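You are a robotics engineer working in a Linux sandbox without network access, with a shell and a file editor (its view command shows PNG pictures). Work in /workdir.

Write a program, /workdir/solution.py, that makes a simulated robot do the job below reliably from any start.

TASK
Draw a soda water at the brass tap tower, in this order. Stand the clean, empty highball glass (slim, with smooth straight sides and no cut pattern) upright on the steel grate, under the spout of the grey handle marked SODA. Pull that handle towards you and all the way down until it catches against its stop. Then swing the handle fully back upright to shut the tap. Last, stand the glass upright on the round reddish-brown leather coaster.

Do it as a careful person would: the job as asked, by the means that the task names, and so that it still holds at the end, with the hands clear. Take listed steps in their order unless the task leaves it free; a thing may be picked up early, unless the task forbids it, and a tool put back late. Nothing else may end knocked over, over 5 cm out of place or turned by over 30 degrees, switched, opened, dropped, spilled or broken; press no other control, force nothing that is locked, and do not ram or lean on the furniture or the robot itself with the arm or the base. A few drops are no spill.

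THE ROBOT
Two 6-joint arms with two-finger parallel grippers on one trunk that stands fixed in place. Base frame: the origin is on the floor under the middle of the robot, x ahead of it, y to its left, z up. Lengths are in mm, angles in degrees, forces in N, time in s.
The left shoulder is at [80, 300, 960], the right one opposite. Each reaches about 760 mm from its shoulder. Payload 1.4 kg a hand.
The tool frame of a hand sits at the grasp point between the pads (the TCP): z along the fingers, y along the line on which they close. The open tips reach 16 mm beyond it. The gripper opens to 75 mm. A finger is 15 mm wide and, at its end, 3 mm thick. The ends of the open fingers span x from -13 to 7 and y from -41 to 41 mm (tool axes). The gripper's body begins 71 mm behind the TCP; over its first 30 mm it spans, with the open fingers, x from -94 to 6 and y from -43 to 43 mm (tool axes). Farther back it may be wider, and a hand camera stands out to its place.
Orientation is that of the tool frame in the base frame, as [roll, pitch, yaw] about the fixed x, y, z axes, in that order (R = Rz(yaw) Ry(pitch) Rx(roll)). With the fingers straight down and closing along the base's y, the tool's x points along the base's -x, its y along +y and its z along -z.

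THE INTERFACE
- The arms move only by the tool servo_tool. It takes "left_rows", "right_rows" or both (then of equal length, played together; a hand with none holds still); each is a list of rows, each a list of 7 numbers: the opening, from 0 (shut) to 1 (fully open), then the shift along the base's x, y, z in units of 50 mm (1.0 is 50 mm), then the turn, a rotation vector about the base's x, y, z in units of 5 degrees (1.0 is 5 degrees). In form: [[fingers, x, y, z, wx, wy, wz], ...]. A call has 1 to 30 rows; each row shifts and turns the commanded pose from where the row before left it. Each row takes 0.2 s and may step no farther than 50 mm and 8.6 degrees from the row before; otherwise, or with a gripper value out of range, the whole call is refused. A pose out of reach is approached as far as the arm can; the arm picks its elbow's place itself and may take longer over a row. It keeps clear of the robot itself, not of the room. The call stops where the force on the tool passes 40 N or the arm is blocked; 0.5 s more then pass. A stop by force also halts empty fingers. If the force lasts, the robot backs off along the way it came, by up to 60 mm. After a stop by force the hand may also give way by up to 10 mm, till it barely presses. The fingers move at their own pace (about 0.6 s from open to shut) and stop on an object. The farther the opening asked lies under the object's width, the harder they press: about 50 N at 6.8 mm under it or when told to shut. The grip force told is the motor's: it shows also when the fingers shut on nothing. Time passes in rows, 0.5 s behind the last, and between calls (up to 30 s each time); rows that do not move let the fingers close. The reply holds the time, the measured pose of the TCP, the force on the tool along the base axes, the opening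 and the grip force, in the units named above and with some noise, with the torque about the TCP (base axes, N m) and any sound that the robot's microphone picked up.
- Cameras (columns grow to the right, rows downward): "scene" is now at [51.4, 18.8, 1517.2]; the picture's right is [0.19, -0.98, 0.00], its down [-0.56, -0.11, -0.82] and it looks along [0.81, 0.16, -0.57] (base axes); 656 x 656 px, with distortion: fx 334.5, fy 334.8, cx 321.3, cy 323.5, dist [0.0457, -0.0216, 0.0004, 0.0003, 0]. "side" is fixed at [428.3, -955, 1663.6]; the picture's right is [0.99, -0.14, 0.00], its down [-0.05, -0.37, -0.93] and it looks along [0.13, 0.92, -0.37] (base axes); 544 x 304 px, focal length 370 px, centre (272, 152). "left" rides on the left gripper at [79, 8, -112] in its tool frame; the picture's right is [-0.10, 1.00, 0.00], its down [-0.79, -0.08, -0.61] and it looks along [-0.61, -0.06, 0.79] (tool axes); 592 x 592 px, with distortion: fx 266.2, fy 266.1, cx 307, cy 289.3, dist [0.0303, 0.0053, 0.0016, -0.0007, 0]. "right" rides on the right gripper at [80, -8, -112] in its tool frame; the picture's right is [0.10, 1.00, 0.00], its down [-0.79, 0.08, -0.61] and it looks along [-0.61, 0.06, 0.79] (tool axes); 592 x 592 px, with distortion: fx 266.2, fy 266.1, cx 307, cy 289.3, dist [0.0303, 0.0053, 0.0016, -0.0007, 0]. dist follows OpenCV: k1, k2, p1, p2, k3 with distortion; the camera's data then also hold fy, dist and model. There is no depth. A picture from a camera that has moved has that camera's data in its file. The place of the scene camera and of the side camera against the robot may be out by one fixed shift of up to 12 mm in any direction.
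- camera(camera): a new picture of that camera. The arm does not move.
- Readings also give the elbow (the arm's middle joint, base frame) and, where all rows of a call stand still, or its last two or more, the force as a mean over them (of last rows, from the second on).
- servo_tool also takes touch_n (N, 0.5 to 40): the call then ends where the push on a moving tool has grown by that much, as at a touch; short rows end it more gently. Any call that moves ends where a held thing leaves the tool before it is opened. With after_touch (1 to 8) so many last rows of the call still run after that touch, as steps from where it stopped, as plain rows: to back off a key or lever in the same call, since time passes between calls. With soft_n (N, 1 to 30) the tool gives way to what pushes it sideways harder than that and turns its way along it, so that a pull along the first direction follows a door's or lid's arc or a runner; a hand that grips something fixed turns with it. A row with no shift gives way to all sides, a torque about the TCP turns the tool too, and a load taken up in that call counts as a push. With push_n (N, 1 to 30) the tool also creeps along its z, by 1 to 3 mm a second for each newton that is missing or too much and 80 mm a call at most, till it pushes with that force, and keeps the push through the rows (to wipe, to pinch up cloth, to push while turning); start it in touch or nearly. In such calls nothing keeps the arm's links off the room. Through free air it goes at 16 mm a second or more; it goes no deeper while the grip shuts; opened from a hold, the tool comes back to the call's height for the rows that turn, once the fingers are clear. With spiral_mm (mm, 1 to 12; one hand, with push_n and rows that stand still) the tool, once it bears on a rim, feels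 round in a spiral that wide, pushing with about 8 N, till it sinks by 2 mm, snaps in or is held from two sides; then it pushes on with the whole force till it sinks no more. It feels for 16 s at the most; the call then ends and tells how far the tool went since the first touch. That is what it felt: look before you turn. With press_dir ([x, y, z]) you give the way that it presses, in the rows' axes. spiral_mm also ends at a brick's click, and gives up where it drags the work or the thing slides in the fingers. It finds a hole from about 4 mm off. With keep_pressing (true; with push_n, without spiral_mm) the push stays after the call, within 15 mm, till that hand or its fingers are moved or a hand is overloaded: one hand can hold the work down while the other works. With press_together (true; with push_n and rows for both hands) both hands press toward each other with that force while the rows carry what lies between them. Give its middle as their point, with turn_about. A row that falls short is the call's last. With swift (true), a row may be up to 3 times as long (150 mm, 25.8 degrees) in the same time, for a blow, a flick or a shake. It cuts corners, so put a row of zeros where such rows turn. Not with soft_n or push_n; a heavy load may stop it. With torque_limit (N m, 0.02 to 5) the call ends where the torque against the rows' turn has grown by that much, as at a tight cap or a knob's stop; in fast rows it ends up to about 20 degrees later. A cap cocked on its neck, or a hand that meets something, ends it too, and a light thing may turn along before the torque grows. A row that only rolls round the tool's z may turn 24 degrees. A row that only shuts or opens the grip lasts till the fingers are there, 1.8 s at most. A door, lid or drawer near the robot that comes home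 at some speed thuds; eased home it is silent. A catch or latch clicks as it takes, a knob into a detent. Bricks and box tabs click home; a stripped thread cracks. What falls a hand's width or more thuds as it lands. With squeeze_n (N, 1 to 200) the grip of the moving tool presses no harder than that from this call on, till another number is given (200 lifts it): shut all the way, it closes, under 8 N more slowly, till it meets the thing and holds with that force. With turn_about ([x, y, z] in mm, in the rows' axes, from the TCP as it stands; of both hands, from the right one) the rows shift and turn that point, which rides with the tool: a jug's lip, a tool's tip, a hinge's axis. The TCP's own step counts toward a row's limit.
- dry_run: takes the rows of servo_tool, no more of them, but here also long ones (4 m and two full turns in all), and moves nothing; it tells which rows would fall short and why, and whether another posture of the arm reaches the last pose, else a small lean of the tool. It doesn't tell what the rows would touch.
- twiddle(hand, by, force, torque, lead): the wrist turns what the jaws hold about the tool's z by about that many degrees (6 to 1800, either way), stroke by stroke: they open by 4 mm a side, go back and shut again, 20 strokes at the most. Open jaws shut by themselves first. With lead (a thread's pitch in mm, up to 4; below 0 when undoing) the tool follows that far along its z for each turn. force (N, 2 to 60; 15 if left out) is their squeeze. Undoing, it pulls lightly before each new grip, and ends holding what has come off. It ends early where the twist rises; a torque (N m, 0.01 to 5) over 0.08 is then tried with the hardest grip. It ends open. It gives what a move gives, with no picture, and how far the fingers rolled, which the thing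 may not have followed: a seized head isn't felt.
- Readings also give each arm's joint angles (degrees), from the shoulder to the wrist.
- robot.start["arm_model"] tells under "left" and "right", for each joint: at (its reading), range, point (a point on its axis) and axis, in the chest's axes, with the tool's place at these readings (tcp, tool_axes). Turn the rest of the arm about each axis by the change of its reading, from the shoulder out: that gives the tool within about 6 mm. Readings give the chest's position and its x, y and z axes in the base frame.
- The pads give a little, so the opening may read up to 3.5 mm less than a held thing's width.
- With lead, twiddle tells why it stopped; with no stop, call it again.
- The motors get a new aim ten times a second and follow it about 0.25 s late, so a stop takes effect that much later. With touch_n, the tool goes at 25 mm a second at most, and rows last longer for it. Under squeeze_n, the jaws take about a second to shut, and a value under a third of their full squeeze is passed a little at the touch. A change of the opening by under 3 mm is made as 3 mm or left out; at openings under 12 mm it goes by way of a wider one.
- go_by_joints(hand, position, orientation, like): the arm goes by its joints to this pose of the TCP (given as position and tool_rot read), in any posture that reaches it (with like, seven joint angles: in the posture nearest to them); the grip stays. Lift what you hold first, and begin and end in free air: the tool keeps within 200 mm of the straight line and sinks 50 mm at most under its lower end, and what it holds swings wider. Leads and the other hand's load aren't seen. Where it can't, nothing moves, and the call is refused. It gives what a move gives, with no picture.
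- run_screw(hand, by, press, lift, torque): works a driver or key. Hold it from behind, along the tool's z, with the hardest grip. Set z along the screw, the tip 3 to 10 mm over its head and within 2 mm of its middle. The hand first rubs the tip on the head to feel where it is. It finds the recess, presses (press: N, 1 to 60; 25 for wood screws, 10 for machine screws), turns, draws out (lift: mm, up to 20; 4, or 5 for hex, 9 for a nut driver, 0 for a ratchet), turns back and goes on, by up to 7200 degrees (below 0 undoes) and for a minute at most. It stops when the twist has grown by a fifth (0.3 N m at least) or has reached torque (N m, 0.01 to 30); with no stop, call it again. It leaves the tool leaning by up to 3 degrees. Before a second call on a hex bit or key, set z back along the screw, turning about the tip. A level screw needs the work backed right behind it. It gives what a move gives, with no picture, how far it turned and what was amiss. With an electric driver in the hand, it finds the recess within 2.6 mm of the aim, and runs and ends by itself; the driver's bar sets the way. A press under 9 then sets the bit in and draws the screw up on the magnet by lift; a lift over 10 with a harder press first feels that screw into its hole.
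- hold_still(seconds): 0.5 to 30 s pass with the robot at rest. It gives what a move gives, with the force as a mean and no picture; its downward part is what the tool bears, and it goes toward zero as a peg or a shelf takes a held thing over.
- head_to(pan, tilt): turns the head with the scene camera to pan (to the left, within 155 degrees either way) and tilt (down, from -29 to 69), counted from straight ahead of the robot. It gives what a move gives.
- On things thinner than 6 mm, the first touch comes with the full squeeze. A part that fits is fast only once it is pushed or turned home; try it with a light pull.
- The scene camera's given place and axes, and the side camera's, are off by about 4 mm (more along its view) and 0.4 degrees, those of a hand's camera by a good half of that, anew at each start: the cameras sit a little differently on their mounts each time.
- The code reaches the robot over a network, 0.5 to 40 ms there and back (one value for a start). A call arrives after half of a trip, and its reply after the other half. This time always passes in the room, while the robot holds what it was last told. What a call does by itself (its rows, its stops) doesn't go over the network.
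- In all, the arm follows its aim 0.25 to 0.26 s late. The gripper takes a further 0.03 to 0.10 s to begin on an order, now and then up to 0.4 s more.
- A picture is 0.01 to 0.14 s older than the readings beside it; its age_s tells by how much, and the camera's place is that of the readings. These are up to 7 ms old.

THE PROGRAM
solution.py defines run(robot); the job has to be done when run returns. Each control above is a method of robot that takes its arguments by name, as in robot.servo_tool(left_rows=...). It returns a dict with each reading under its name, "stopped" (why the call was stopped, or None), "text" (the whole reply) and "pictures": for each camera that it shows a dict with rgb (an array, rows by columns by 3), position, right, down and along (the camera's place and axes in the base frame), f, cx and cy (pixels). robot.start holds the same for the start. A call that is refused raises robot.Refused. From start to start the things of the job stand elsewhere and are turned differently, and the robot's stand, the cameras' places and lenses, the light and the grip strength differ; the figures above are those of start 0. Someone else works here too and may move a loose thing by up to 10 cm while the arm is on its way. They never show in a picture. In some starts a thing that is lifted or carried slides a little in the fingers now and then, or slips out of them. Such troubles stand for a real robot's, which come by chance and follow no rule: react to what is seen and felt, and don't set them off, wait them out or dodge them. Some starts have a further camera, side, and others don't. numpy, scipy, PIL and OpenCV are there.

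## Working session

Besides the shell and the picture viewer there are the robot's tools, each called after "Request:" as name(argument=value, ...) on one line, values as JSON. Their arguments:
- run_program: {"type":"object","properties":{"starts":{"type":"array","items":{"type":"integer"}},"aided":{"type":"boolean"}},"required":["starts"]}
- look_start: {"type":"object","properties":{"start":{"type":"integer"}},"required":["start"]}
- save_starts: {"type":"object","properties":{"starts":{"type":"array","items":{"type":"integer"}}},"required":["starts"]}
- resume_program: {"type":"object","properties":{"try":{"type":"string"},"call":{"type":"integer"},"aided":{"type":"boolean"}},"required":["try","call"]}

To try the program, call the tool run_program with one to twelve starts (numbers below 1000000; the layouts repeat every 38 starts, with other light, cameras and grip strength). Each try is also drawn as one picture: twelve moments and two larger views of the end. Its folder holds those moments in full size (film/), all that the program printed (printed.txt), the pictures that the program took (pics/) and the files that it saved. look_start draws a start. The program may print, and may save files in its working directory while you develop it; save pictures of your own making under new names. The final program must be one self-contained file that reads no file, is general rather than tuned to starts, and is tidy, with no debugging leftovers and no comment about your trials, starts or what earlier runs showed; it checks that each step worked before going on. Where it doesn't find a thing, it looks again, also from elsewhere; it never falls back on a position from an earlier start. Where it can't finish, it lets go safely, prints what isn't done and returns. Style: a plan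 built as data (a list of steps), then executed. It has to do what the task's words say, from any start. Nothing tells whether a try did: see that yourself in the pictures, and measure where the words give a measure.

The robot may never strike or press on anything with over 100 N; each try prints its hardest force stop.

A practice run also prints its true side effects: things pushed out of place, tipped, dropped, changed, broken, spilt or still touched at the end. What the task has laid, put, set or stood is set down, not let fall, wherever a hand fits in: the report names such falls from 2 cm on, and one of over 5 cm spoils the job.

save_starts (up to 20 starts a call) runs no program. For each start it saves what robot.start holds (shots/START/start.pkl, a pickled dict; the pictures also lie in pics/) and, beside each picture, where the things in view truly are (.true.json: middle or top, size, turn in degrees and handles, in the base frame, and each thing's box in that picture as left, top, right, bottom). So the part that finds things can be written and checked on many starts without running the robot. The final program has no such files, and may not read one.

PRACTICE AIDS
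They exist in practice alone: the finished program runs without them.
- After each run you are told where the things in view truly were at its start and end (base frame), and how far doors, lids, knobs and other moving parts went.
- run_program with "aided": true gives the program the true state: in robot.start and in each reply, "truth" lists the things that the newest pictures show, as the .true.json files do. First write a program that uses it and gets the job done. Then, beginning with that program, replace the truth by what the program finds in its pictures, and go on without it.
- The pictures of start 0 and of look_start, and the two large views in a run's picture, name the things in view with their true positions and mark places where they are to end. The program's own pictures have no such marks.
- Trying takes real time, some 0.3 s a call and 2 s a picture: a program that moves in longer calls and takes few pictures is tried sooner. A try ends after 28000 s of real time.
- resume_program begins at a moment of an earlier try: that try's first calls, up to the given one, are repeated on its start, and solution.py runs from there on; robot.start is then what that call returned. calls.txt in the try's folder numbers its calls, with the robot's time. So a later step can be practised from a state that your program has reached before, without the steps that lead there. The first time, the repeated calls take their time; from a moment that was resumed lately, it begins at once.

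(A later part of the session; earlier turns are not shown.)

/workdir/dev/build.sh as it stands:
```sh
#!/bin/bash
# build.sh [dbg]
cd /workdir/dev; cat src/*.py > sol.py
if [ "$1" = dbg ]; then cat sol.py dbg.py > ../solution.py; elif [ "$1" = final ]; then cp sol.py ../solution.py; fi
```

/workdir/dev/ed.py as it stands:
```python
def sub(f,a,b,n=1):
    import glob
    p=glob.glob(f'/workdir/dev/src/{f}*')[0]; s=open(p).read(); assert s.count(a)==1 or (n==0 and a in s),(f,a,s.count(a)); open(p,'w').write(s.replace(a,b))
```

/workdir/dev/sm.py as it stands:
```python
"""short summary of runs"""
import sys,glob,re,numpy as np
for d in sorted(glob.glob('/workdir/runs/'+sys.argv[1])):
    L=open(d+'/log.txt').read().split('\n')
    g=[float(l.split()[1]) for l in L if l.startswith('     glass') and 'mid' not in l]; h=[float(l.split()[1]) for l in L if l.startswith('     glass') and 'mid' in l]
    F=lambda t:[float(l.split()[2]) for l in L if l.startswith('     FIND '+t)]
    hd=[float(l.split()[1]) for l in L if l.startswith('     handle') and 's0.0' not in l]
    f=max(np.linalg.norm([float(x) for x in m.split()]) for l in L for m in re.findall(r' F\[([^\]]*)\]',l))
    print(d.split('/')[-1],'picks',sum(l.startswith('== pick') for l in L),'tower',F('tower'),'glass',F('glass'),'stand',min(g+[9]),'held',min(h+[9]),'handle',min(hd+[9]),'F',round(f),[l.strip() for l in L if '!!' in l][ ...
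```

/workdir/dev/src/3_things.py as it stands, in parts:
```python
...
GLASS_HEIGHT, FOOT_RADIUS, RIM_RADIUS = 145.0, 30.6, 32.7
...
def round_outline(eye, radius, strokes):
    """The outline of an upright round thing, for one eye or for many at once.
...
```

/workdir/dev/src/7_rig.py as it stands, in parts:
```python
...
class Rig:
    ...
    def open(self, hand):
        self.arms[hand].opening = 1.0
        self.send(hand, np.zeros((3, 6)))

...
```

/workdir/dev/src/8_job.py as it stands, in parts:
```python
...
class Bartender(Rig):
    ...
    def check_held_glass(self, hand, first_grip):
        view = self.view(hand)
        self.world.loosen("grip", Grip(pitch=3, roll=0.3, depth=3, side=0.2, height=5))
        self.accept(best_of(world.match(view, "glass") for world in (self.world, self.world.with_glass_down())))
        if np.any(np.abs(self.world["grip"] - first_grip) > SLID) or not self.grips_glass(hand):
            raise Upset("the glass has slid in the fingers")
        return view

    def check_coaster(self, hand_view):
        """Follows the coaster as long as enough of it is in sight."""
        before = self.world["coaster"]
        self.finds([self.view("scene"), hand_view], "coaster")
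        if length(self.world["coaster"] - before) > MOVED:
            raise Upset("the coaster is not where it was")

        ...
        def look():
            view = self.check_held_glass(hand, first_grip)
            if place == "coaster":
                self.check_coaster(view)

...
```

```bash
cd /workdir/dev; cat > /tmp/e3.py <<'EOF'
import sys; sys.path.insert(0,'/workdir/dev')
from ed import sub
sub('3','GLASS_HEIGHT, FOOT_RADIUS, RIM_RADIUS = 145.0, 30.6, 32.7','GLASS_HEIGHT, BASE_HEIGHT, FOOT_RADIUS, RIM_RADIUS = 145.0, 12.2, 30.6, 32.7')
sub('3','''    return round_outline(eye, radii.mean(), rims + sides + [(half, FOOT_RADIUS - 1.5, 0.3)])
''','''    base = [(half, FOOT_RADIUS - 1.3, 0.3)]
    if eye[..., 2].max() < 110:  # from low down, the top of the thick base shows as well
        base.append((half, FOOT_RADIUS, BASE_HEIGHT))
    return round_outline(eye, radii.mean(), rims + sides + base)
''')
sub('8','SPRUNG = 11.0','SPRUNG = 17.0')
sub('8','''        def look():
            view = self.check_held_glass(hand, first_grip)
            if place == "coaster":
                self.check_coaster(view)

        for number, stop in enumerate(leg.stops):
            if number % 3 == 0:
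                look()
''','''        def look(ahead=True):
            view = self.check_held_glass(hand, first_grip)
            if ahead and place == "coaster":
                self.check_coaster(view)

        for number, stop in enumerate(leg.stops):
            look(ahead=number % 3 == 0)
''')
EOF
python /tmp/e3.py; ./build.sh dbg; python - <<'EOF'
s=open('sm.py').read()
s=s.replace("""if l.startswith('     glass') and 'mid' in l]""","""if l.startswith('     glass') and 'mid' in l]; h=[max(h[i:i+2]) for i in range(0,len(h),2)]""")
open('sm.py','w').write(s)
EOF
```

```text
(no output)
```

Request:
run_program(starts=[105,110,111,112,113,114,115,116,117,118], aided=true)

```text
start 105: the program ran to its end; ended at 252 s after 185 calls; force stops 0; side effects: none; picture: runs/015_start105/film.png
truly, at the start (base frame, mm): highball glass middle [633.0, 30.0, 1023.0], turned -110.0 degrees; soda tap stand top [560.0, 170.0, 962.0], turned -90.0 degrees; soda tap middle [630.0, 170.0, 1324.0], turned to 0.0 degrees (shut 0.0, open 40.0); coaster middle [650.0, -165.0, 952.0], turned 147.0 degrees; glass washer power switch middle [395.0, -500.0, 854.0], turned to 36.0 degrees (shut 0.0, open 36.0); napkin bundle middle [568.0, -587.0, 1040.0], turned 70.0 degrees; soda bottle middle [220.0, 620.0, 900.0], turned 90.0 degrees; water glass middle [600.0, -599.0, 1003.0], turned 90.0 degrees; rinser star middle [510.0, 630.0, 975.0], slid to -0.0 (shut 0.0, open 8.0); whisky bottle middle [540.0, -754.0, 1077.0], turned 78.0 degrees; tonic tap middle [630.0, 300.0, 1324.0], turned to 0.0 degrees (shut 0.0, open 40.0); glass washer wash key middle [404.0, -830.0, 855.0], slid to -0.0 (shut 0.0, open 3.0)
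truly, at the end (base frame, mm): highball glass middle [651.0, -164.0, 1026.0], turned -129.0 degrees; soda tap stand top [560.0, 170.0, 962.0], turned -90.0 degrees; soda tap middle [630.0, 170.0, 1324.0], turned to 0.0 degrees (shut 0.0, open 40.0); coaster middle [650.0, -165.0, 952.0], turned 147.0 degrees; tonic tap middle [630.0, 300.0, 1324.0], turned to 0.0 degrees (shut 0.0, open 40.0); pale ale tap middle [630.0, 430.0, 1324.0], turned to 0.0 degrees (shut 0.0, open 40.0); glass washer power switch middle [395.0, -500.0, 854.0], turned to 36.0 degrees (shut 0.0, open 36.0); napkin bundle middle [568.0, -587.0, 1040.0], turned 70.0 degrees; used shot glass middle [684.0, -344.0, 980.0], turned 127.0 degrees; rinser star middle [510.0, 630.0, 975.0], slid to -0.0 (shut 0.0, open 8.0); soda bottle middle [220.0, 620.0, 900.0], turned 90.0 degrees
truly, parts that move: soda tap turns from 0 (shut) to 40 (open) degrees: 0 at the start, 0 to 40 on the way, 0 at the end; glass washer power switch turns from 0 (shut) to 36 (open) degrees: 36 at the start, 36 to 36 on the way, 36 at the end; rinser star slides from 0 (shut) to 8 (open) mm: -0 at the start, -0 to -0 on the way, -0 at the end; tonic tap turns from 0 (shut) to 40 (open) degrees: 0 at the start, 0 to 0 on the way, 0 at the end; glass washer wash key slides from 0 (shut) to 3 (open) mm: -0 at the start, -0 to -0 on the way, -0 at the end; pale ale tap turns from 0 (shut) to 40 (open) degrees: 0 at the start, 0 to 0 on the way, 0 at the end
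Trying again: the glass has slid in the fingers.
The soda water stands on the coaster.

start 110: the program ran to its end; ended at 213 s after 162 calls; force stops 0; side effects: none; picture: runs/015_start110/film.png
truly, at the start (base frame, mm): highball glass middle [713.0, 76.0, 1023.0], turned -106.0 degrees; soda tap stand top [560.0, 170.0, 962.0], turned -90.0 degrees; soda tap middle [630.0, 170.0, 1324.0], turned to 0.0 degrees (shut 0.0, open 40.0); coaster middle [686.0, -55.0, 952.0], turned -113.0 degrees; glass washer power switch middle [395.0, -500.0, 854.0], turned to 36.0 degrees (shut 0.0, open 36.0); napkin bundle middle [568.0, -587.0, 1040.0], turned 70.0 degrees; soda bottle middle [220.0, 620.0, 900.0], turned 90.0 degrees; water glass middle [600.0, -599.0, 1003.0], turned 90.0 degrees; rinser star middle [510.0, 630.0, 975.0], slid to -0.0 (shut 0.0, open 8.0); whisky bottle middle [540.0, -754.0, 1077.0], turned 78.0 degrees; tonic tap middle [630.0, 300.0, 1324.0], turned to 0.0 degrees (shut 0.0, open 40.0); glass washer wash key middle [404.0, -830.0, 855.0], slid to -0.0 (shut 0.0, open 3.0)
truly, at the end (base frame, mm): highball glass middle [690.0, -54.0, 1026.0], turned -160.0 degrees; soda tap stand top [560.0, 170.0, 962.0], turned -90.0 degrees; soda tap middle [630.0, 170.0, 1324.0], turned to 0.0 degrees (shut 0.0, open 40.0); coaster middle [686.0, -55.0, 952.0], turned -113.0 degrees; tonic tap middle [630.0, 300.0, 1324.0], turned to 0.0 degrees (shut 0.0, open 40.0); pale ale tap middle [630.0, 430.0, 1324.0], turned to 0.0 degrees (shut 0.0, open 40.0); glass washer power switch middle [395.0, -500.0, 854.0], turned to 36.0 degrees (shut 0.0, open 36.0); napkin bundle middle [568.0, -587.0, 1040.0], turned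 70.0 degrees; used shot glass middle [684.0, -344.0, 980.0], turned 127.0 degrees; rinser star middle [510.0, 630.0, 975.0], slid to -0.0 (shut 0.0, open 8.0); soda bottle middle [220.0, 620.0, 900.0], turned 90.0 degrees
truly, parts that move: soda tap turns from 0 (shut) to 40 (open) degrees: 0 at the start, 0 to 40 on the way, 0 at the end; glass washer power switch turns from 0 (shut) to 36 (open) degrees: 36 at the start, 36 to 36 on the way, 36 at the end; rinser star slides from 0 (shut) to 8 (open) mm: -0 at the start, -0 to -0 on the way, -0 at the end; tonic tap turns from 0 (shut) to 40 (open) degrees: 0 at the start, 0 to 0 on the way, 0 at the end; glass washer wash key slides from 0 (shut) to 3 (open) mm: -0 at the start, -0 to -0 on the way, -0 at the end; pale ale tap turns from 0 (shut) to 40 (open) degrees: 0 at the start, 0 to 0 on the way, 0 at the end
The soda water stands on the coaster.

start 111: the program ran to its end; ended at 202 s after 154 calls; force stops 0; side effects: none; picture: runs/015_start111/film.png
truly, at the start (base frame, mm): highball glass middle [643.0, 142.0, 1023.0], turned 158.0 degrees; soda tap stand top [560.0, 270.0, 962.0], turned -90.0 degrees; soda tap middle [630.0, 270.0, 1324.0], turned to 0.0 degrees (shut 0.0, open 40.0); coaster middle [540.0, -86.0, 952.0], turned 161.0 degrees; glass washer power switch middle [395.0, -400.0, 854.0], turned to 36.0 degrees (shut 0.0, open 36.0); napkin bundle middle [568.0, -487.0, 1040.0], turned 70.0 degrees; whisky bottle middle [540.0, -654.0, 1077.0], turned 78.0 degrees; glass washer wash key middle [404.0, -730.0, 855.0], slid to -0.0 (shut 0.0, open 3.0); water glass middle [600.0, -499.0, 1003.0], turned 90.0 degrees; bottle cap middle [540.0, -654.0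, 1197.0], turned 78.0 degrees; tab marker middle [445.0, -798.0, 970.0], turned 90.0 degrees; glass washer drain key middle [404.0, -810.0, 855.0], slid to -0.0 (shut 0.0, open 3.0); whisky bottle middle [547.0, -755.0, 1076.0], turned 80.0 degrees; tonic tap middle [630.0, 400.0, 1324.0], turned to 0.0 degrees (shut 0.0, open 40.0)
truly, at the end (base frame, mm): highball glass middle [543.0, -85.0, 1026.0], turned 128.0 degrees; soda tap stand top [560.0, 270.0, 962.0], turned -90.0 degrees; soda tap middle [630.0, 270.0, 1324.0], turned to 0.0 degrees (shut 0.0, open 40.0); coaster middle [540.0, -86.0, 952.0], turned 161.0 degrees; napkin bundle middle [568.0, -487.0, 1040.0], turned 70.0 degrees; glass washer power switch middle [395.0, -400.0, 854.0], turned to 36.0 degrees (shut 0.0, open 36.0); tonic tap middle [630.0, 400.0, 1324.0], turned to 0.0 degrees (shut 0.0, open 40.0); water glass middle [600.0, -499.0, 1003.0], turned 90.0 degrees; bottle cap middle [540.0, -654.0, 1197.0], turned 78.0 degrees; pale ale tap middle [630.0, 530.0, 1324.0], turned to 0.0 degrees (shut 0.0, open 40.0); used shot glass middle [684.0, -244.0, 980.0], turned 127.0 degrees; used rocks glass middle [696.0, -311.0, 994.0], turned 114.0 degrees; whisky bottle middle [540.0, -654.0, 1077.0], turned 78.0 degrees
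truly, parts that move: soda tap turns from 0 (shut) to 40 (open) degrees: 0 at the start, 0 to 40 on the way, 0 at the end; glass washer power switch turns from 0 (shut) to 36 (open) degrees: 36 at the start, 36 to 36 on the way, 36 at the end; glass washer wash key slides from 0 (shut) to 3 (open) mm: -0 at the start, -0 to -0 on the way, -0 at the end; glass washer drain key slides from 0 (shut) to 3 (open) mm: -0 at the start, -0 to -0 on the way, -0 at the end; tonic tap turns from 0 (shut) to 40 (open) degrees: 0 at the start, 0 to 0 on the way, 0 at the end; pale ale tap turns from 0 (shut) to 40 (open) degrees: 0 at the start, 0 to 0 on the way, 0 at the end
The soda water stands on the coaster.

start 112: the program ran to its end; ended at 201 s after 150 calls; force stops 0; side effects: none; picture: runs/015_start112/film.png
truly, at the start (base frame, mm): highball glass middle [444.0, -9.0, 1023.0], turned 68.0 degrees; soda tap stand top [510.0, 120.0, 962.0], turned -90.0 degrees; soda tap middle [580.0, 120.0, 1324.0], turned to 0.0 degrees (shut 0.0, open 40.0); coaster middle [710.0, -78.0, 952.0], turned -123.0 degrees; glass washer power switch middle [345.0, -550.0, 854.0], turned to 36.0 degrees (shut 0.0, open 36.0); rinser star middle [460.0, 580.0, 975.0], slid to -0.0 (shut 0.0, open 8.0); napkin bundle middle [518.0, -637.0, 1040.0], turned 70.0 degrees; soda bottle middle [170.0, 570.0, 900.0], turned 90.0 degrees; water glass middle [550.0, -649.0, 1003.0], turned 90.0 degrees; tonic tap middle [580.0, 250.0, 1324.0], turned to 0.0 degrees (shut 0.0, open 40.0); pale ale tap middle [580.0, 380.0, 1324.0], turned to 0.0 degrees (shut 0.0, open 40.0); used shot glass middle [634.0, -394.0, 980.0], turned 127.0 degrees; used rocks glass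 middle [646.0, -461.0, 994.0], turned 114.0 degrees; whisky bottle middle [490.0, -804.0, 1077.0], turned 78.0 degrees
truly, at the end (base frame, mm): highball glass middle [706.0, -78.0, 1026.0], turned 60.0 degrees; soda tap stand top [510.0, 120.0, 962.0], turned -90.0 degrees; soda tap middle [580.0, 120.0, 1324.0], turned to 0.0 degrees (shut 0.0, open 40.0); coaster middle [710.0, -78.0, 952.0], turned -124.0 degrees; tonic tap middle [580.0, 250.0, 1324.0], turned to 0.0 degrees (shut 0.0, open 40.0); pale ale tap middle [580.0, 380.0, 1324.0], turned to 0.0 degrees (shut 0.0, open 40.0); rinser star middle [460.0, 580.0, 975.0], slid to -0.0 (shut 0.0, open 8.0); used shot glass middle [634.0, -394.0, 980.0], turned 127.0 degrees; napkin bundle middle [518.0, -637.0, 1040.0], turned 70.0 degrees; soda bottle middle [170.0, 570.0, 900.0], turned 90.0 degrees; used rocks glass middle [646.0, -461.0, 994.0], turned 114.0 degrees
truly, parts that move: soda tap turns from 0 (shut) to 40 (open) degrees: 0 at the start, 0 to 40 on the way, 0 at the end; glass washer power switch turns from 0 (shut) to 36 (open) degrees: 36 at the start, 36 to 36 on the way, 36 at the end; rinser star slides from 0 (shut) to 8 (open) mm: -0 at the start, -0 to -0 on the way, -0 at the end; tonic tap turns from 0 (shut) to 40 (open) degrees: 0 at the start, 0 to 0 on the way, 0 at the end; pale ale tap turns from 0 (shut) to 40 (open) degrees: 0 at the start, 0 to 0 on the way, 0 at the end
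The soda water stands on the coaster.

start 113: the program ran to its end; ended at 205 s after 155 calls; force stops 0; side effects: none; picture: runs/015_start113/film.png
truly, at the start (base frame, mm): highball glass middle [493.0, -74.0, 1023.0], turned -169.0 degrees; soda tap stand top [560.0, 170.0, 962.0], turned -90.0 degrees; soda tap middle [630.0, 170.0, 1324.0], turned to 0.0 degrees (shut 0.0, open 40.0); coaster middle [736.0, -44.0, 952.0], turned 161.0 degrees; glass washer power switch middle [395.0, -500.0, 854.0], turned to 36.0 degrees (shut 0.0, open 36.0); napkin bundle middle [568.0, -587.0, 1040.0], turned 70.0 degrees; soda bottle middle [220.0, 620.0, 900.0], turned 90.0 degrees; water glass middle [600.0, -599.0, 1003.0], turned 90.0 degrees; rinser star middle [510.0, 630.0, 975.0], slid to -0.0 (shut 0.0, open 8.0); whisky bottle middle [540.0, -754.0, 1077.0], turned 78.0 degrees; tonic tap middle [630.0, 300.0, 1324.0], turned to 0.0 degrees (shut 0.0, open 40.0); glass washer wash key middle [404.0, -830.0, 855.0], slid to -0.0 (shut 0.0, open 3.0)
truly, at the end (base frame, mm): highball glass middle [731.0, -44.0, 1026.0], turned -141.0 degrees; soda tap stand top [560.0, 170.0, 962.0], turned -90.0 degrees; soda tap middle [630.0, 170.0, 1324.0], turned to 0.0 degrees (shut 0.0, open 40.0); coaster middle [736.0, -44.0, 952.0], turned 161.0 degrees; tonic tap middle [630.0, 300.0, 1324.0], turned to 0.0 degrees (shut 0.0, open 40.0); pale ale tap middle [630.0, 430.0, 1324.0], turned to 0.0 degrees (shut 0.0, open 40.0); glass washer power switch middle [395.0, -500.0, 854.0], turned to 36.0 degrees (shut 0.0, open 36.0); napkin bundle middle [568.0, -587.0, 1040.0], turned 70.0 degrees; used shot glass middle [684.0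, -344.0, 980.0], turned 127.0 degrees; soda bottle middle [220.0, 620.0, 900.0], turned 90.0 degrees
truly, parts that move: soda tap turns from 0 (shut) to 40 (open) degrees: 0 at the start, 0 to 40 on the way, 0 at the end; glass washer power switch turns from 0 (shut) to 36 (open) degrees: 36 at the start, 36 to 36 on the way, 36 at the end; rinser star slides from 0 (shut) to 8 (open) mm: -0 at the start, -0 to -0 on the way, -0 at the end; tonic tap turns from 0 (shut) to 40 (open) degrees: 0 at the start, 0 to 0 on the way, 0 at the end; glass washer wash key slides from 0 (shut) to 3 (open) mm: -0 at the start, -0 to -0 on the way, -0 at the end; pale ale tap turns from 0 (shut) to 40 (open) degrees: 0 at the start, 0 to 0 on the way, 0 at the end
The soda water stands on the coaster.

start 114: the program ran to its end; ended at 257 s after 197 calls; force stops 0; side effects: none; picture: runs/015_start114/film.png
truly, at the start (base frame, mm): highball glass middle [694.0, 139.0, 1023.0], turned -174.0 degrees; soda tap stand top [560.0, 270.0, 962.0], turned -90.0 degrees; soda tap middle [630.0, 270.0, 1324.0], turned to 0.0 degrees (shut 0.0, open 40.0); coaster middle [708.0, -89.0, 952.0], turned -118.0 degrees; glass washer power switch middle [395.0, -400.0, 854.0], turned to 36.0 degrees (shut 0.0, open 36.0); napkin bundle middle [568.0, -487.0, 1040.0], turned 70.0 degrees; whisky bottle middle [540.0, -654.0, 1077.0], turned 78.0 degrees; glass washer wash key middle [404.0, -730.0, 855.0], slid to -0.0 (shut 0.0, open 3.0); water glass middle [600.0, -499.0, 1003.0], turned 90.0 degrees; glass washer drain key middle [404.0, -810.0, 855.0], slid to -0.0 (shut 0.0, open 3.0); whisky bottle middle [547.0, -755.0, 1076.0], turned 80.0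 degrees; tonic tap middle [630.0, 400.0, 1324.0], turned to 0.0 degrees (shut 0.0, open 40.0)
truly, at the end (base frame, mm): highball glass middle [709.0, -86.0, 1026.0], turned 138.0 degrees; soda tap stand top [560.0, 270.0, 962.0], turned -90.0 degrees; soda tap middle [630.0, 270.0, 1324.0], turned to 0.0 degrees (shut 0.0, open 40.0); coaster middle [708.0, -89.0, 952.0], turned -118.0 degrees; napkin bundle middle [568.0, -487.0, 1040.0], turned 70.0 degrees; glass washer power switch middle [395.0, -400.0, 854.0], turned to 36.0 degrees (shut 0.0, open 36.0); tonic tap middle [630.0, 400.0, 1324.0], turned to 0.0 degrees (shut 0.0, open 40.0); water glass middle [600.0, -499.0, 1003.0], turned 90.0 degrees; pale ale tap middle [630.0, 530.0, 1324.0], turned to 0.0 degrees (shut 0.0, open 40.0); used shot glass middle [684.0, -244.0, 980.0], turned 127.0 degrees; used rocks glass middle [696.0, -311.0, 994.0], turned 114.0 degrees; whisky bottle middle [540.0, -654.0, 1077.0], turned 78.0 degrees
truly, parts that move: soda tap turns from 0 (shut) to 40 (open) degrees: 0 at the start, 0 to 40 on the way, 0 at the end; glass washer power switch turns from 0 (shut) to 36 (open) degrees: 36 at the start, 36 to 36 on the way, 36 at the end; glass washer wash key slides from 0 (shut) to 3 (open) mm: -0 at the start, -0 to -0 on the way, -0 at the end; glass washer drain key slides from 0 (shut) to 3 (open) mm: -0 at the start, -0 to -0 on the way, -0 at the end; tonic tap turns from 0 (shut) to 40 (open) degrees: 0 at the start, 0 to 0 on the way, 0 at the end; pale ale tap turns from 0 (shut) to 40 (open) degrees: 0 at the start, 0 to 0 on the way, 0 at the end
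The soda water stands on the coaster.

start 115: the program ran to its end; ended at 272 s after 207 calls; force stops 0; side effects: none; picture: runs/015_start115/film.png
truly, at the start (base frame, mm): highball glass middle [523.0, -56.0, 1023.0], turned 114.0 degrees; soda tap stand top [560.0, 170.0, 962.0], turned -90.0 degrees; soda tap middle [630.0, 170.0, 1324.0], turned to 0.0 degrees (shut 0.0, open 40.0); coaster middle [696.0, -107.0, 952.0], turned 117.0 degrees; glass washer power switch middle [395.0, -500.0, 854.0], turned to 36.0 degrees (shut 0.0, open 36.0); napkin bundle middle [568.0, -587.0, 1040.0], turned 70.0 degrees; soda bottle middle [220.0, 620.0, 900.0], turned 90.0 degrees; water glass middle [600.0, -599.0, 1003.0], turned 90.0 degrees; rinser star middle [510.0, 630.0, 975.0], slid to -0.0 (shut 0.0, open 8.0); whisky bottle middle [540.0, -754.0, 1077.0], turned 78.0 degrees; tonic tap middle [630.0, 300.0, 1324.0], turned to 0.0 degrees (shut 0.0, open 40.0); glass washer wash key middle [404.0, -830.0, 855.0], slid to -0.0 (shut 0.0, open 3.0)
truly, at the end (base frame, mm): highball glass middle [694.0, -107.0, 1026.0], turned 115.0 degrees; soda tap stand top [560.0, 170.0, 962.0], turned -90.0 degrees; soda tap middle [630.0, 170.0, 1324.0], turned to 0.0 degrees (shut 0.0, open 40.0); coaster middle [696.0, -107.0, 952.0], turned 117.0 degrees; tonic tap middle [630.0, 300.0, 1324.0], turned to 0.0 degrees (shut 0.0, open 40.0); pale ale tap middle [630.0, 430.0, 1324.0], turned to 0.0 degrees (shut 0.0, open 40.0); glass washer power switch middle [395.0, -500.0, 854.0], turned to 36.0 degrees (shut 0.0, open 36.0); napkin bundle middle [568.0, -587.0, 1040.0], turned 70.0 degrees; used shot glass middle [684.0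, -344.0, 980.0], turned 127.0 degrees; rinser star middle [510.0, 630.0, 975.0], slid to -0.0 (shut 0.0, open 8.0); soda bottle middle [220.0, 620.0, 900.0], turned 90.0 degrees
truly, parts that move: soda tap turns from 0 (shut) to 40 (open) degrees: 0 at the start, 0 to 40 on the way, 0 at the end; glass washer power switch turns from 0 (shut) to 36 (open) degrees: 36 at the start, 36 to 36 on the way, 36 at the end; rinser star slides from 0 (shut) to 8 (open) mm: -0 at the start, -0 to -0 on the way, -0 at the end; tonic tap turns from 0 (shut) to 40 (open) degrees: 0 at the start, 0 to 0 on the way, 0 at the end; glass washer wash key slides from 0 (shut) to 3 (open) mm: -0 at the start, -0 to -0 on the way, -0 at the end; pale ale tap turns from 0 (shut) to 40 (open) degrees: 0 at the start, 0 to 0 on the way, 0 at the end
Trying again: the glass has slipped.
Trying again: the glass has slipped.
The soda water stands on the coaster.

start 116: the program ran to its end; ended at 235 s after 157 calls; force stops 0; side effects: tap high tipped; spilled 193 ml or g; something was spilt; picture: runs/015_start116/film.png
truly, at the start (base frame, mm): highball glass middle [511.0, -19.0, 1023.0], turned 174.0 degrees; soda tap stand top [560.0, 170.0, 962.0], turned -90.0 degrees; soda tap middle [630.0, 170.0, 1324.0], turned to 0.0 degrees (shut 0.0, open 40.0); coaster middle [592.0, -142.0, 952.0], turned 147.0 degrees; glass washer power switch middle [395.0, -500.0, 854.0], turned to 36.0 degrees (shut 0.0, open 36.0); napkin bundle middle [568.0, -587.0, 1040.0], turned 70.0 degrees; soda bottle middle [220.0, 620.0, 900.0], turned 90.0 degrees; water glass middle [600.0, -599.0, 1003.0], turned 90.0 degrees; rinser star middle [510.0, 630.0, 975.0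], slid to -0.0 (shut 0.0, open 8.0); whisky bottle middle [540.0, -754.0, 1077.0], turned 78.0 degrees; tonic tap middle [630.0, 300.0, 1324.0], turned to 0.0 degrees (shut 0.0, open 40.0); glass washer wash key middle [404.0, -830.0, 855.0], slid to -0.0 (shut 0.0, open 3.0)
truly, at the end (base frame, mm): highball glass middle [472.0, 21.0, 981.0], turned 104.0 degrees; soda tap stand top [560.0, 170.0, 962.0], turned -90.0 degrees; soda tap middle [630.0, 170.0, 1324.0], turned to 0.0 degrees (shut 0.0, open 40.0); coaster middle [592.0, -142.0, 952.0], turned 147.0 degrees; tonic tap middle [630.0, 300.0, 1324.0], turned to 0.0 degrees (shut 0.0, open 40.0); pale ale tap middle [630.0, 430.0, 1324.0], turned to 0.0 degrees (shut 0.0, open 40.0); glass washer power switch middle [395.0, -500.0, 854.0], turned to 36.0 degrees (shut 0.0, open 36.0); napkin bundle middle [568.0, -587.0, 1040.0], turned 70.0 degrees; used shot glass middle [684.0, -344.0, 980.0], turned 127.0 degrees; rinser star middle [510.0, 630.0, 975.0], slid to -0.0 (shut 0.0, open 8.0); soda bottle middle [220.0, 620.0, 900.0], turned 90.0 degrees
truly, parts that move: soda tap turns from 0 (shut) to 40 (open) degrees: 0 at the start, 0 to 40 on the way, 0 at the end; glass washer power switch turns from 0 (shut) to 36 (open) degrees: 36 at the start, 36 to 36 on the way, 36 at the end; rinser star slides from 0 (shut) to 8 (open) mm: -0 at the start, -0 to -0 on the way, -0 at the end; tonic tap turns from 0 (shut) to 40 (open) degrees: 0 at the start, 0 to 0 on the way, 0 at the end; glass washer wash key slides from 0 (shut) to 3 (open) mm: -0 at the start, -0 to -0 on the way, -0 at the end; pale ale tap turns from 0 (shut) to 40 (open) degrees: 0 at the start, 0 to 0 on the way, 0 at the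 end
Trying again: the right arm stopped: stopped in row 3 (right hand): the held thing left the tool; the commanded pose is now the measured one.
Stopped: the glass is not in sight. Not done: stand the glass on the coaster.

start 117: the program ran to its end; ended at 254 s after 193 calls; force stops 0; side effects: none; picture: runs/015_start117/film.png
truly, at the start (base frame, mm): highball glass middle [480.0, -50.0, 1023.0], turned -133.0 degrees; soda tap stand top [560.0, 170.0, 962.0], turned -90.0 degrees; soda tap middle [630.0, 170.0, 1324.0], turned to 0.0 degrees (shut 0.0, open 40.0); coaster middle [670.0, -205.0, 952.0], turned -138.0 degrees; glass washer power switch middle [395.0, -500.0, 854.0], turned to 36.0 degrees (shut 0.0, open 36.0); napkin bundle middle [568.0, -587.0, 1040.0], turned 70.0 degrees; soda bottle middle [220.0, 620.0, 900.0], turned 90.0 degrees; rinser star middle [510.0, 630.0, 975.0], slid to -0.0 (shut 0.0, open 8.0); water glass middle [600.0, -599.0, 1003.0], turned 90.0 degrees; whisky bottle middle [540.0, -754.0, 1077.0], turned 78.0 degrees; tonic tap middle [630.0, 300.0, 1324.0], turned to 0.0 degrees (shut 0.0, open 40.0); glass washer wash key middle [404.0, -830.0, 855.0], slid to -0.0 (shut 0.0, open 3.0)
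truly, at the end (base frame, mm): highball glass middle [673.0, -204.0, 1026.0], turned -152.0 degrees; soda tap stand top [560.0, 170.0, 962.0], turned -90.0 degrees; soda tap middle [630.0, 170.0, 1324.0], turned to 0.0 degrees (shut 0.0, open 40.0); coaster middle [670.0, -205.0, 952.0], turned -138.0 degrees; tonic tap middle [630.0, 300.0, 1324.0], turned to 0.0 degrees (shut 0.0, open 40.0); pale ale tap middle [630.0, 430.0, 1324.0], turned to 0.0 degrees (shut 0.0, open 40.0); glass washer power switch middle [395.0, -500.0, 854.0], turned to 36.0 degrees (shut 0.0, open 36.0); napkin bundle middle [568.0, -587.0, 1040.0], turned 70.0 degrees; used shot glass middle [684.0, -344.0, 980.0], turned 127.0 degrees; soda bottle middle [220.0, 620.0, 900.0], turned 90.0 degrees
truly, parts that move: soda tap turns from 0 (shut) to 40 (open) degrees: 0 at the start, 0 to 40 on the way, 0 at the end; glass washer power switch turns from 0 (shut) to 36 (open) degrees: 36 at the start, 36 to 36 on the way, 36 at the end; rinser star slides from 0 (shut) to 8 (open) mm: -0 at the start, -0 to -0 on the way, -0 at the end; tonic tap turns from 0 (shut) to 40 (open) degrees: 0 at the start, 0 to 0 on the way, 0 at the end; glass washer wash key slides from 0 (shut) to 3 (open) mm: -0 at the start, -0 to -0 on the way, -0 at the end; pale ale tap turns from 0 (shut) to 40 (open) degrees: 0 at the start, 0 to 0 on the way, 0 at the end
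Trying again: the glass has slid in the fingers.
The soda water stands on the coaster.

start 118: the program ran to its end; ended at 267 s after 193 calls; force stops 0; side effects: none; picture: runs/015_start118/film.png
truly, at the start (base frame, mm): highball glass middle [718.0, 35.0, 1023.0], turned 62.0 degrees; soda tap stand top [560.0, 170.0, 962.0], turned -90.0 degrees; soda tap middle [630.0, 170.0, 1324.0], turned to 0.0 degrees (shut 0.0, open 40.0); coaster middle [668.0, -223.0, 952.0], turned 5.0 degrees; glass washer power switch middle [395.0, -500.0, 854.0], turned to 36.0 degrees (shut 0.0, open 36.0); napkin bundle middle [568.0, -587.0, 1040.0], turned 70.0 degrees; soda bottle middle [220.0, 620.0, 900.0], turned 90.0 degrees; water glass middle [600.0, -599.0, 1003.0], turned 90.0 degrees; rinser star middle [510.0, 630.0, 975.0], slid to -0.0 (shut 0.0, open 8.0); whisky bottle middle [540.0, -754.0, 1077.0], turned 78.0 degrees; tonic tap middle [630.0, 300.0, 1324.0], turned to 0.0 degrees (shut 0.0, open 40.0); glass washer wash key middle [404.0, -830.0, 855.0], slid to -0.0 (shut 0.0, open 3.0)
truly, at the end (base frame, mm): highball glass middle [675.0, -220.0, 1026.0], turned -4.0 degrees; soda tap stand top [560.0, 170.0, 962.0], turned -90.0 degrees; soda tap middle [630.0, 170.0, 1324.0], turned to -0.0 degrees (shut 0.0, open 40.0); coaster middle [668.0, -223.0, 952.0], turned 5.0 degrees; tonic tap middle [630.0, 300.0, 1324.0], turned to 0.0 degrees (shut 0.0, open 40.0); pale ale tap middle [630.0, 430.0, 1324.0], turned to 0.0 degrees (shut 0.0, open 40.0); glass washer power switch middle [395.0, -500.0, 854.0], turned to 36.0 degrees (shut 0.0, open 36.0); napkin bundle middle [568.0, -587.0, 1040.0], turned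 70.0 degrees; used shot glass middle [684.0, -344.0, 980.0], turned 127.0 degrees; rinser star middle [510.0, 630.0, 975.0], slid to -0.0 (shut 0.0, open 8.0); soda bottle middle [220.0, 620.0, 900.0], turned 90.0 degrees
truly, parts that move: soda tap turns from 0 (shut) to 40 (open) degrees: 0 at the start, 0 to 40 on the way, -0 at the end; glass washer power switch turns from 0 (shut) to 36 (open) degrees: 36 at the start, 36 to 36 on the way, 36 at the end; rinser star slides from 0 (shut) to 8 (open) mm: -0 at the start, -0 to -0 on the way, -0 at the end; tonic tap turns from 0 (shut) to 40 (open) degrees: 0 at the start, 0 to 0 on the way, 0 at the end; glass washer wash key slides from 0 (shut) to 3 (open) mm: -0 at the start, -0 to -0 on the way, -0 at the end; pale ale tap turns from 0 (shut) to 40 (open) degrees: 0 at the start, 0 to 0 on the way, 0 at the end
Trying again: the glass has slipped.
The soda water stands on the coaster.
```

```bash
cd /workdir; python dev/sm.py '015*'; grep -v "  try " runs/015_start116/log.txt | sed -n '/== stand_glass_on coaster/,$p' | cut -c1-170 | grep -v -E "tower .* e \[|FIND coaster" | sed -n '/close at/,$p' | head -48; for s in 105 115 117 118; do echo "--- $s"; grep -v "  try " runs/015_start$s/log.txt | cut -c1-140 | grep -v -E "tower .* e \[|PIC scene$|FIND coaster|^==" | grep -B4 -A3 ">>> Try"; done
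```

```text
015_start105 picks 3 tower [0.29] glass [0.33, 0.35, 0.32, 0.26, 0.31, 0.36] stand 0.26 held 0.18 handle 0.42 F 23 ["!! None {'left hand out of reach, approached as far as the arm can': 'row 1 (row 1: the arm is stretched; short by 8.0 mm and 2.0 degrees)'}"]
015_start110 picks 2 tower [0.29] glass [0.25, 0.3, 0.25, 0.29, 0.26] stand 0.27 held 0.24 handle 0.41 F 22 []
015_start111 picks 2 tower [0.26] glass [0.35, 0.29, 0.27, 0.29, 0.3] stand 0.24 held 0.25 handle 0.44 F 23 []
015_start112 picks 2 tower [0.31] glass [0.37, 0.42, 0.39, 0.39, 0.29] stand 0.22 held 0.25 handle 0.44 F 22 []
015_start113 picks 2 tower [0.29] glass [0.29, 0.34, 0.27, 0.34, 0.25] stand 0.27 held 0.26 handle 0.48 F 23 []
015_start114 picks 3 tower [0.27] glass [0.29, 0.26, 0.25, 0.27, 0.37, 0.35] stand 0.24 held 0.24 handle 0.37 F 24 []
015_start115 picks 3 tower [0.28] glass [0.27, 0.33, 0.25, 0.32, 0.35, 0.31] stand 0.26 held 0.24 handle 0.46 F 20 []
015_start116 picks 2 tower [0.28] glass [0.35, 0.26, 0.21, 0.27, 0.11, 0.14, 0.12, 0.12] stand 0.22 held 0.19 handle 0.36 F 22 ['!! stopped in row 3 (right hand): the held thing left the tool; the commanded pose is now the measured one {}']
015_start117 picks 3 tower [0.29] glass [0.31, 0.43, 0.33, 0.27, 0.34, 0.33] stand 0.25 held 0.24 handle 0.45 F 23 []
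015_start118 picks 3 tower [0.27] glass [0.34, 0.39, 0.36, 0.28, 0.35, 0.3] stand 0.21 held 0.25 handle 0.45 F 21 []
#106 149.0 r close at [ 562.6  180.6 1066.1] F[-2. -2. -0.] w63.2
#107 150.4 r n4 at [ 561.  179. 1080.] err [-0.8 -1.4  3.3] 0.6 q3 42 F[-6. -3. -6.] w63.2 glass [554.8 173.1 976.4]
== carry coaster [ 595.2 -138.   954.1] 17 1.9
#108 PIC right |G [559.0, 170.0] z978.0 t0
     glass 0.28 s0.6 mid [555.5 173.4] z 976.6 t 1.1 grip [ 12.8   0.2   8.9   0.7 104.6]
     glass 0.27 s0.5 mid [554.7 172.8] z 974.0 t 1.0 grip [ 12.7  -0.2   9.8   0.8 107.2]
#109 PIC scene
#110 153.9 r n1 at [ 564.  181. 1083.] err [-1.4  0.5  0.3] 0.2 q3 35 F[-10.  -8.  -9.] w63.2 glass [558.4 175.1 978. ]
#111 PIC right |G [561.0, 173.0] z981.0 t1
     glass 0.27 s0.6 mid [557.5 175.3] z 979.1 t 0.6 grip [ 12.    0.1   9.    0.8 104.3]
     glass 0.29 s0.5 mid [557.2 175. ] z 975.7 t 0.7 grip [ 13.    0.   10.    0.9 107.6]
#112 155.6 r n3 at [ 571.  160. 1069.] err [  1.8   2.2 -16.4] 1.6 q3 44 F[ 5.  5. -4.] w63.2 glass [562.2 150.6 961.8]
#113 PIC right |G [568.0, 150.0] z964.0 t3
     glass 0.25 s0.6 mid [565.4 153.3] z 964.4 t 1.3 grip [ 13.5   0.    8.1   0.9 105.6]
     glass 0.24 s0.6 mid [565.3 153.3] z 964.9 t 1.4 grip [ 13.5   0.    8.2   0.9 105.1]
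#114 157.2 r n3 at [ 571.  134. 1085.] err [0.8 1.  1.8] 0.3 q3 52 F[ 0.  1. -5.] w63.2 glass [565.2 127.9 979.2]
#115 PIC right |G [568.0, 124.0] z980.0 t2
     glass 0.24 s0.6 mid [566.4 128.3] z 979.4 t 0.1 grip [ 13.7   0.1   7.9   0.9 105.6]
     glass 0.17 s0.6 mid [566.6 128.5] z 969.3 t 0.8 grip [ 14.5  -0.    8.3   1.  115.6]
#116 PIC scene
#117 160.8 r n3 at [ 574.  107. 1085.] err [ 0.8 -0.8  1.7] 0.3 q3 61 F[ 9.  7. -0.] w63.2 glass [568.6 102.3 979.6]
#118 PIC right |G [570.0, 98.0] z980.0 t2
     glass 0.23 s0.6 mid [568.2 101.9] z 979.6 t 0.6 grip [ 14.2   0.1   8.6   1.  105.2]
     glass 0.15 s0.5 mid [568.4 102.1] z 970.2 t 1.4 grip [ 15.    0.1   9.1   1.  114.5]
#119 162.4 r n3 at [ 577.   84. 1082.] err [ 0.4 -0.9 -0.8] 0.3 q3 66 F[ 9.  6. -1.] w63.2 glass [570.8  77.7 977.2]
#120 PIC right |G [573.0, 73.0] z977.0 t2
     glass 0.19 s0.5 mid [571.9  78.4] z 974.8 t 0.1 grip [ 14.3   0.1   7.9   1.  107.2]
     glass 0.14 s0.5 mid [571.8  78.4] z 967.7 t 0.9 grip [ 15.2   0.1   8.7   1.  114.1]
#121 164.1 r n3 at [ 580.   61. 1087.] err [0.6 1.4 2.1] 0.3 q3 70 F[ 8.  6. -2.] w63.2 glass [573.7  55.9 979.4]
#122 PIC right |G [574.0, 51.0] z983.0 t2
     glass 0.23 s0.6 mid [572.6  55.6] z 982.4 t 2.3 grip [ 12.   -0.1   8.8   1.  104.3]
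     glass 0.15 s0.5 mid [575.4  57.2] z 960.4 t 0.9 grip [ 15.1   0.2   7.6   1.1 125.8]
#123 PIC scene
   !! stopped in row 3 (right hand): the held thing left the tool; the commanded pose is now the measured one {}
>>> Trying again: the right arm stopped: stopped in row 3 (right hand): the held thing left the tool; the commanded pose is now the measured one.
== put_aside right
== rest_glass right
#125 170.9 r relax at [ 588.    38.9 1104.7] F[-3. -2. -2.] w0.0 glass [ 585.8   37.1 1000.1]
#126 173.5 r relax at [ 597.2   44.3 1101.5] F[-7. -5.  2.] w0.0 glass [594.2  42.4 996.9]
#127 176.0 r relax at [ 607.3   50.7 1101.6] F[-6. -4.  1.] w0.0 glass [604.4  48.6 997. ]
#128 177.6 r open at [ 610.3   48.9 1105.9] F[-4. -3.  3.] w74.8
#129 180.7 r n13 at [ 490.  -18. 1062.] err [ -9.2  -1.7 -63.3] 10.1 q3 106 F[ 3.  1. -1.] w75.1
#130 185.7 r n22 at [ 308. -296. 1179.] err [-2.3 -0.6  0.4] 1.2 q3 98 F[-0.  3. -4.] w75.1
#131 PIC scene |G [472.0, 21.0] z940.0 t90
#132 PIC left
#133 PIC right
     FIND glass 0.11 [725.3 251.6 950. ]
#135 194.5 l n8 at [ 269.  165. 1183.] err [ 4.   0.7 -0.1] 0.7 q3 98 F[ 0.  2. -1.] w75.1
--- 105
#27 38.4 r n2 at [ 638.   36. 1074.] err [2.6 1.4 2.9] 1.2 q3 51 F[10.  6.  1.] w62.3 glass [633.6  33.3 980.5]
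#28 PIC right |G [637.0, 32.0] z951.0 t1
     glass 0.10 s0.8 mid [632.5  32.7] z 982.5 t 1.3 grip [14.5  0.6  6.5 -0.  91.2]
     glass 0.35 s0.6 mid [633.1  33.2] z 952.4 t 0.8 grip [ 15.1   0.5   5.6   0.  121.2]
>>> Trying again: the glass has slid in the fingers.
#29 41.5 r relax at [ 638.1   35.8 1073.8] F[0. 1. 0.] w62.3 glass [631.6  32.4 952.7]
#30 44.0 r relax at [ 638.3   35.9 1073.7] F[3. 2. 4.] w62.3 glass [632.   32.7 952.6]
#31 46.1 r open at [ 637.8   36.7 1074.1] F[-1.  0.  1.] w75.0
--- 115
#134 PIC right |G [668.0, -43.0] z976.0 t1
     glass 0.28 s0.5 mid [663.1 -48.4] z 971.9 t 0.3 grip [ 12.6  -0.2   8.2   0.3 105.2]
     glass 0.28 s0.5 mid [663.1 -48.5] z 967.8 t 2.2 grip [ 14.7  -0.1   9.7   0.2 109. ]
#135 172.8 r n3 at [ 678.  -65. 1096.] err [-3.5  0.1 17.2] 2.3 q3 55 F[-8. -3. -7.] w63.6 glass [672.7 -66.4 987.1]
>>> Trying again: the glass has slipped.
#136 175.3 r relax at [ 671.7  -65.1 1061.2] F[-12.  -5.  -8.] w63.6 glass [655.8 -70.7 953.1]
#137 177.8 r relax at [ 672.   -65.6 1059.9] F[-3. -2. -1.] w63.6 glass [655.5 -71.5 951.9]
#138 179.2 r n4 at [ 671.  -65. 1069.] err [-0.3  0.6 -1.7] 0.4 q3 50 F[-5. -1. -5.] w63.6 glass [652.1 -71.7 963. ]
--
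#141 PIC right |G [664.0, -67.0] z969.0 t2
     glass 0.28 s0.5 mid [658.8 -71. ] z 966.0 t 0.6 grip [ 12.8  -0.3   8.6   0.2 105.7]
     glass 0.28 s0.5 mid [659.1 -70.9] z 962.6 t 1.5 grip [ 14.8  -0.2   9.6   0.2 108.9]
#142 182.3 r n2 at [ 677.  -85. 1097.] err [-2.9 -1.8 17.5] 2.0 q3 58 F[-14.  -4.  -9.] w63.6 glass [671.4 -86.8 987.6]
>>> Trying again: the glass has slipped.
#143 184.9 r relax at [ 670.8  -86.3 1062.6] F[-9. -2. -6.] w63.1 glass [654.9 -91.8 954.6]
#144 187.4 r relax at [ 671.   -86.2 1060.6] F[2. 1. 1.] w63.1 glass [654.3 -92.  952.8]
#145 189.9 r relax at [ 671.5  -86.5 1060.2] F[-2. -1. -0.] w63.1 glass [654.  -92.2 952.4]
--- 117
#33 43.8 l n3 at [ 518.   15. 1068.] err [ 0.8 -3.   8.5] 2.0 q3 99 F[ 1. -1.  0.] w61.6 glass [511.9  18.3 985.4]
#34 PIC left |G [505.0, 12.0] z950.0 t1
     glass 0.15 s0.7 mid [510.6  20.3] z 981.2 t 0.3 grip [17.8 -0.7 10.6  0.2 87.6]
     glass 0.33 s0.6 mid [510.6  20. ] z 951.2 t 1.1 grip [ 16.5  -0.6   9.5   0.3 117.8]
>>> Trying again: the glass has slid in the fingers.
#35 47.0 l relax at [ 519.7   13.2 1071.2] F[-5.  3.  0.] w61.6 glass [510.1  18.4 953.5]
#36 48.1 l open at [ 519.5   13.3 1070.4] F[-1.  1. -1.] w74.9
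#37 51.3 l n13 at [ 412.   82. 1091.] err [ 3.2 -0.   1. ] 0.5 q3 123 F[ 3. -2.  2.] w74.9
--- 118
#24 36.5 l n1 at [ 721.   33. 1059.] err [ 1.1 -0.  -6.6] 0.6 q3 38 F[ 8. -5.  1.] w75.0
#25 37.3 l n1 at [ 719.   30. 1066.] err [-0.8 -2.2 -0.8] 0.5 q3 38 F[14. -8.  2.] w75.0
#26 39.0 l close at [ 719.6   29.3 1064.1] F[ 5. -2.  0.] w63.6
#27 40.5 l n5 at [ 717.   31. 1099.] err [-2.8  1.6 22.5] 1.8 q3 30 F[ 0.  0. -2.] w63.6 glass [712.2  30.1 984.5]
>>> Trying again: the glass has slipped.
#28 43.2 l relax at [ 714.8   32.9 1079.9] F[-11.   5.  -6.] w63.6 glass [703.3  35.5 966.3]
#29 45.7 l relax at [ 711.4   35.1 1066.7] F[-7.  4. -4.] w63.6 glass [694.7  40.1 953.8]
#30 48.3 l relax at [ 712.1   36.1 1065.6] F[ 7. -4.  2.] w63.4 glass [695.7  40.9 952.7]
```

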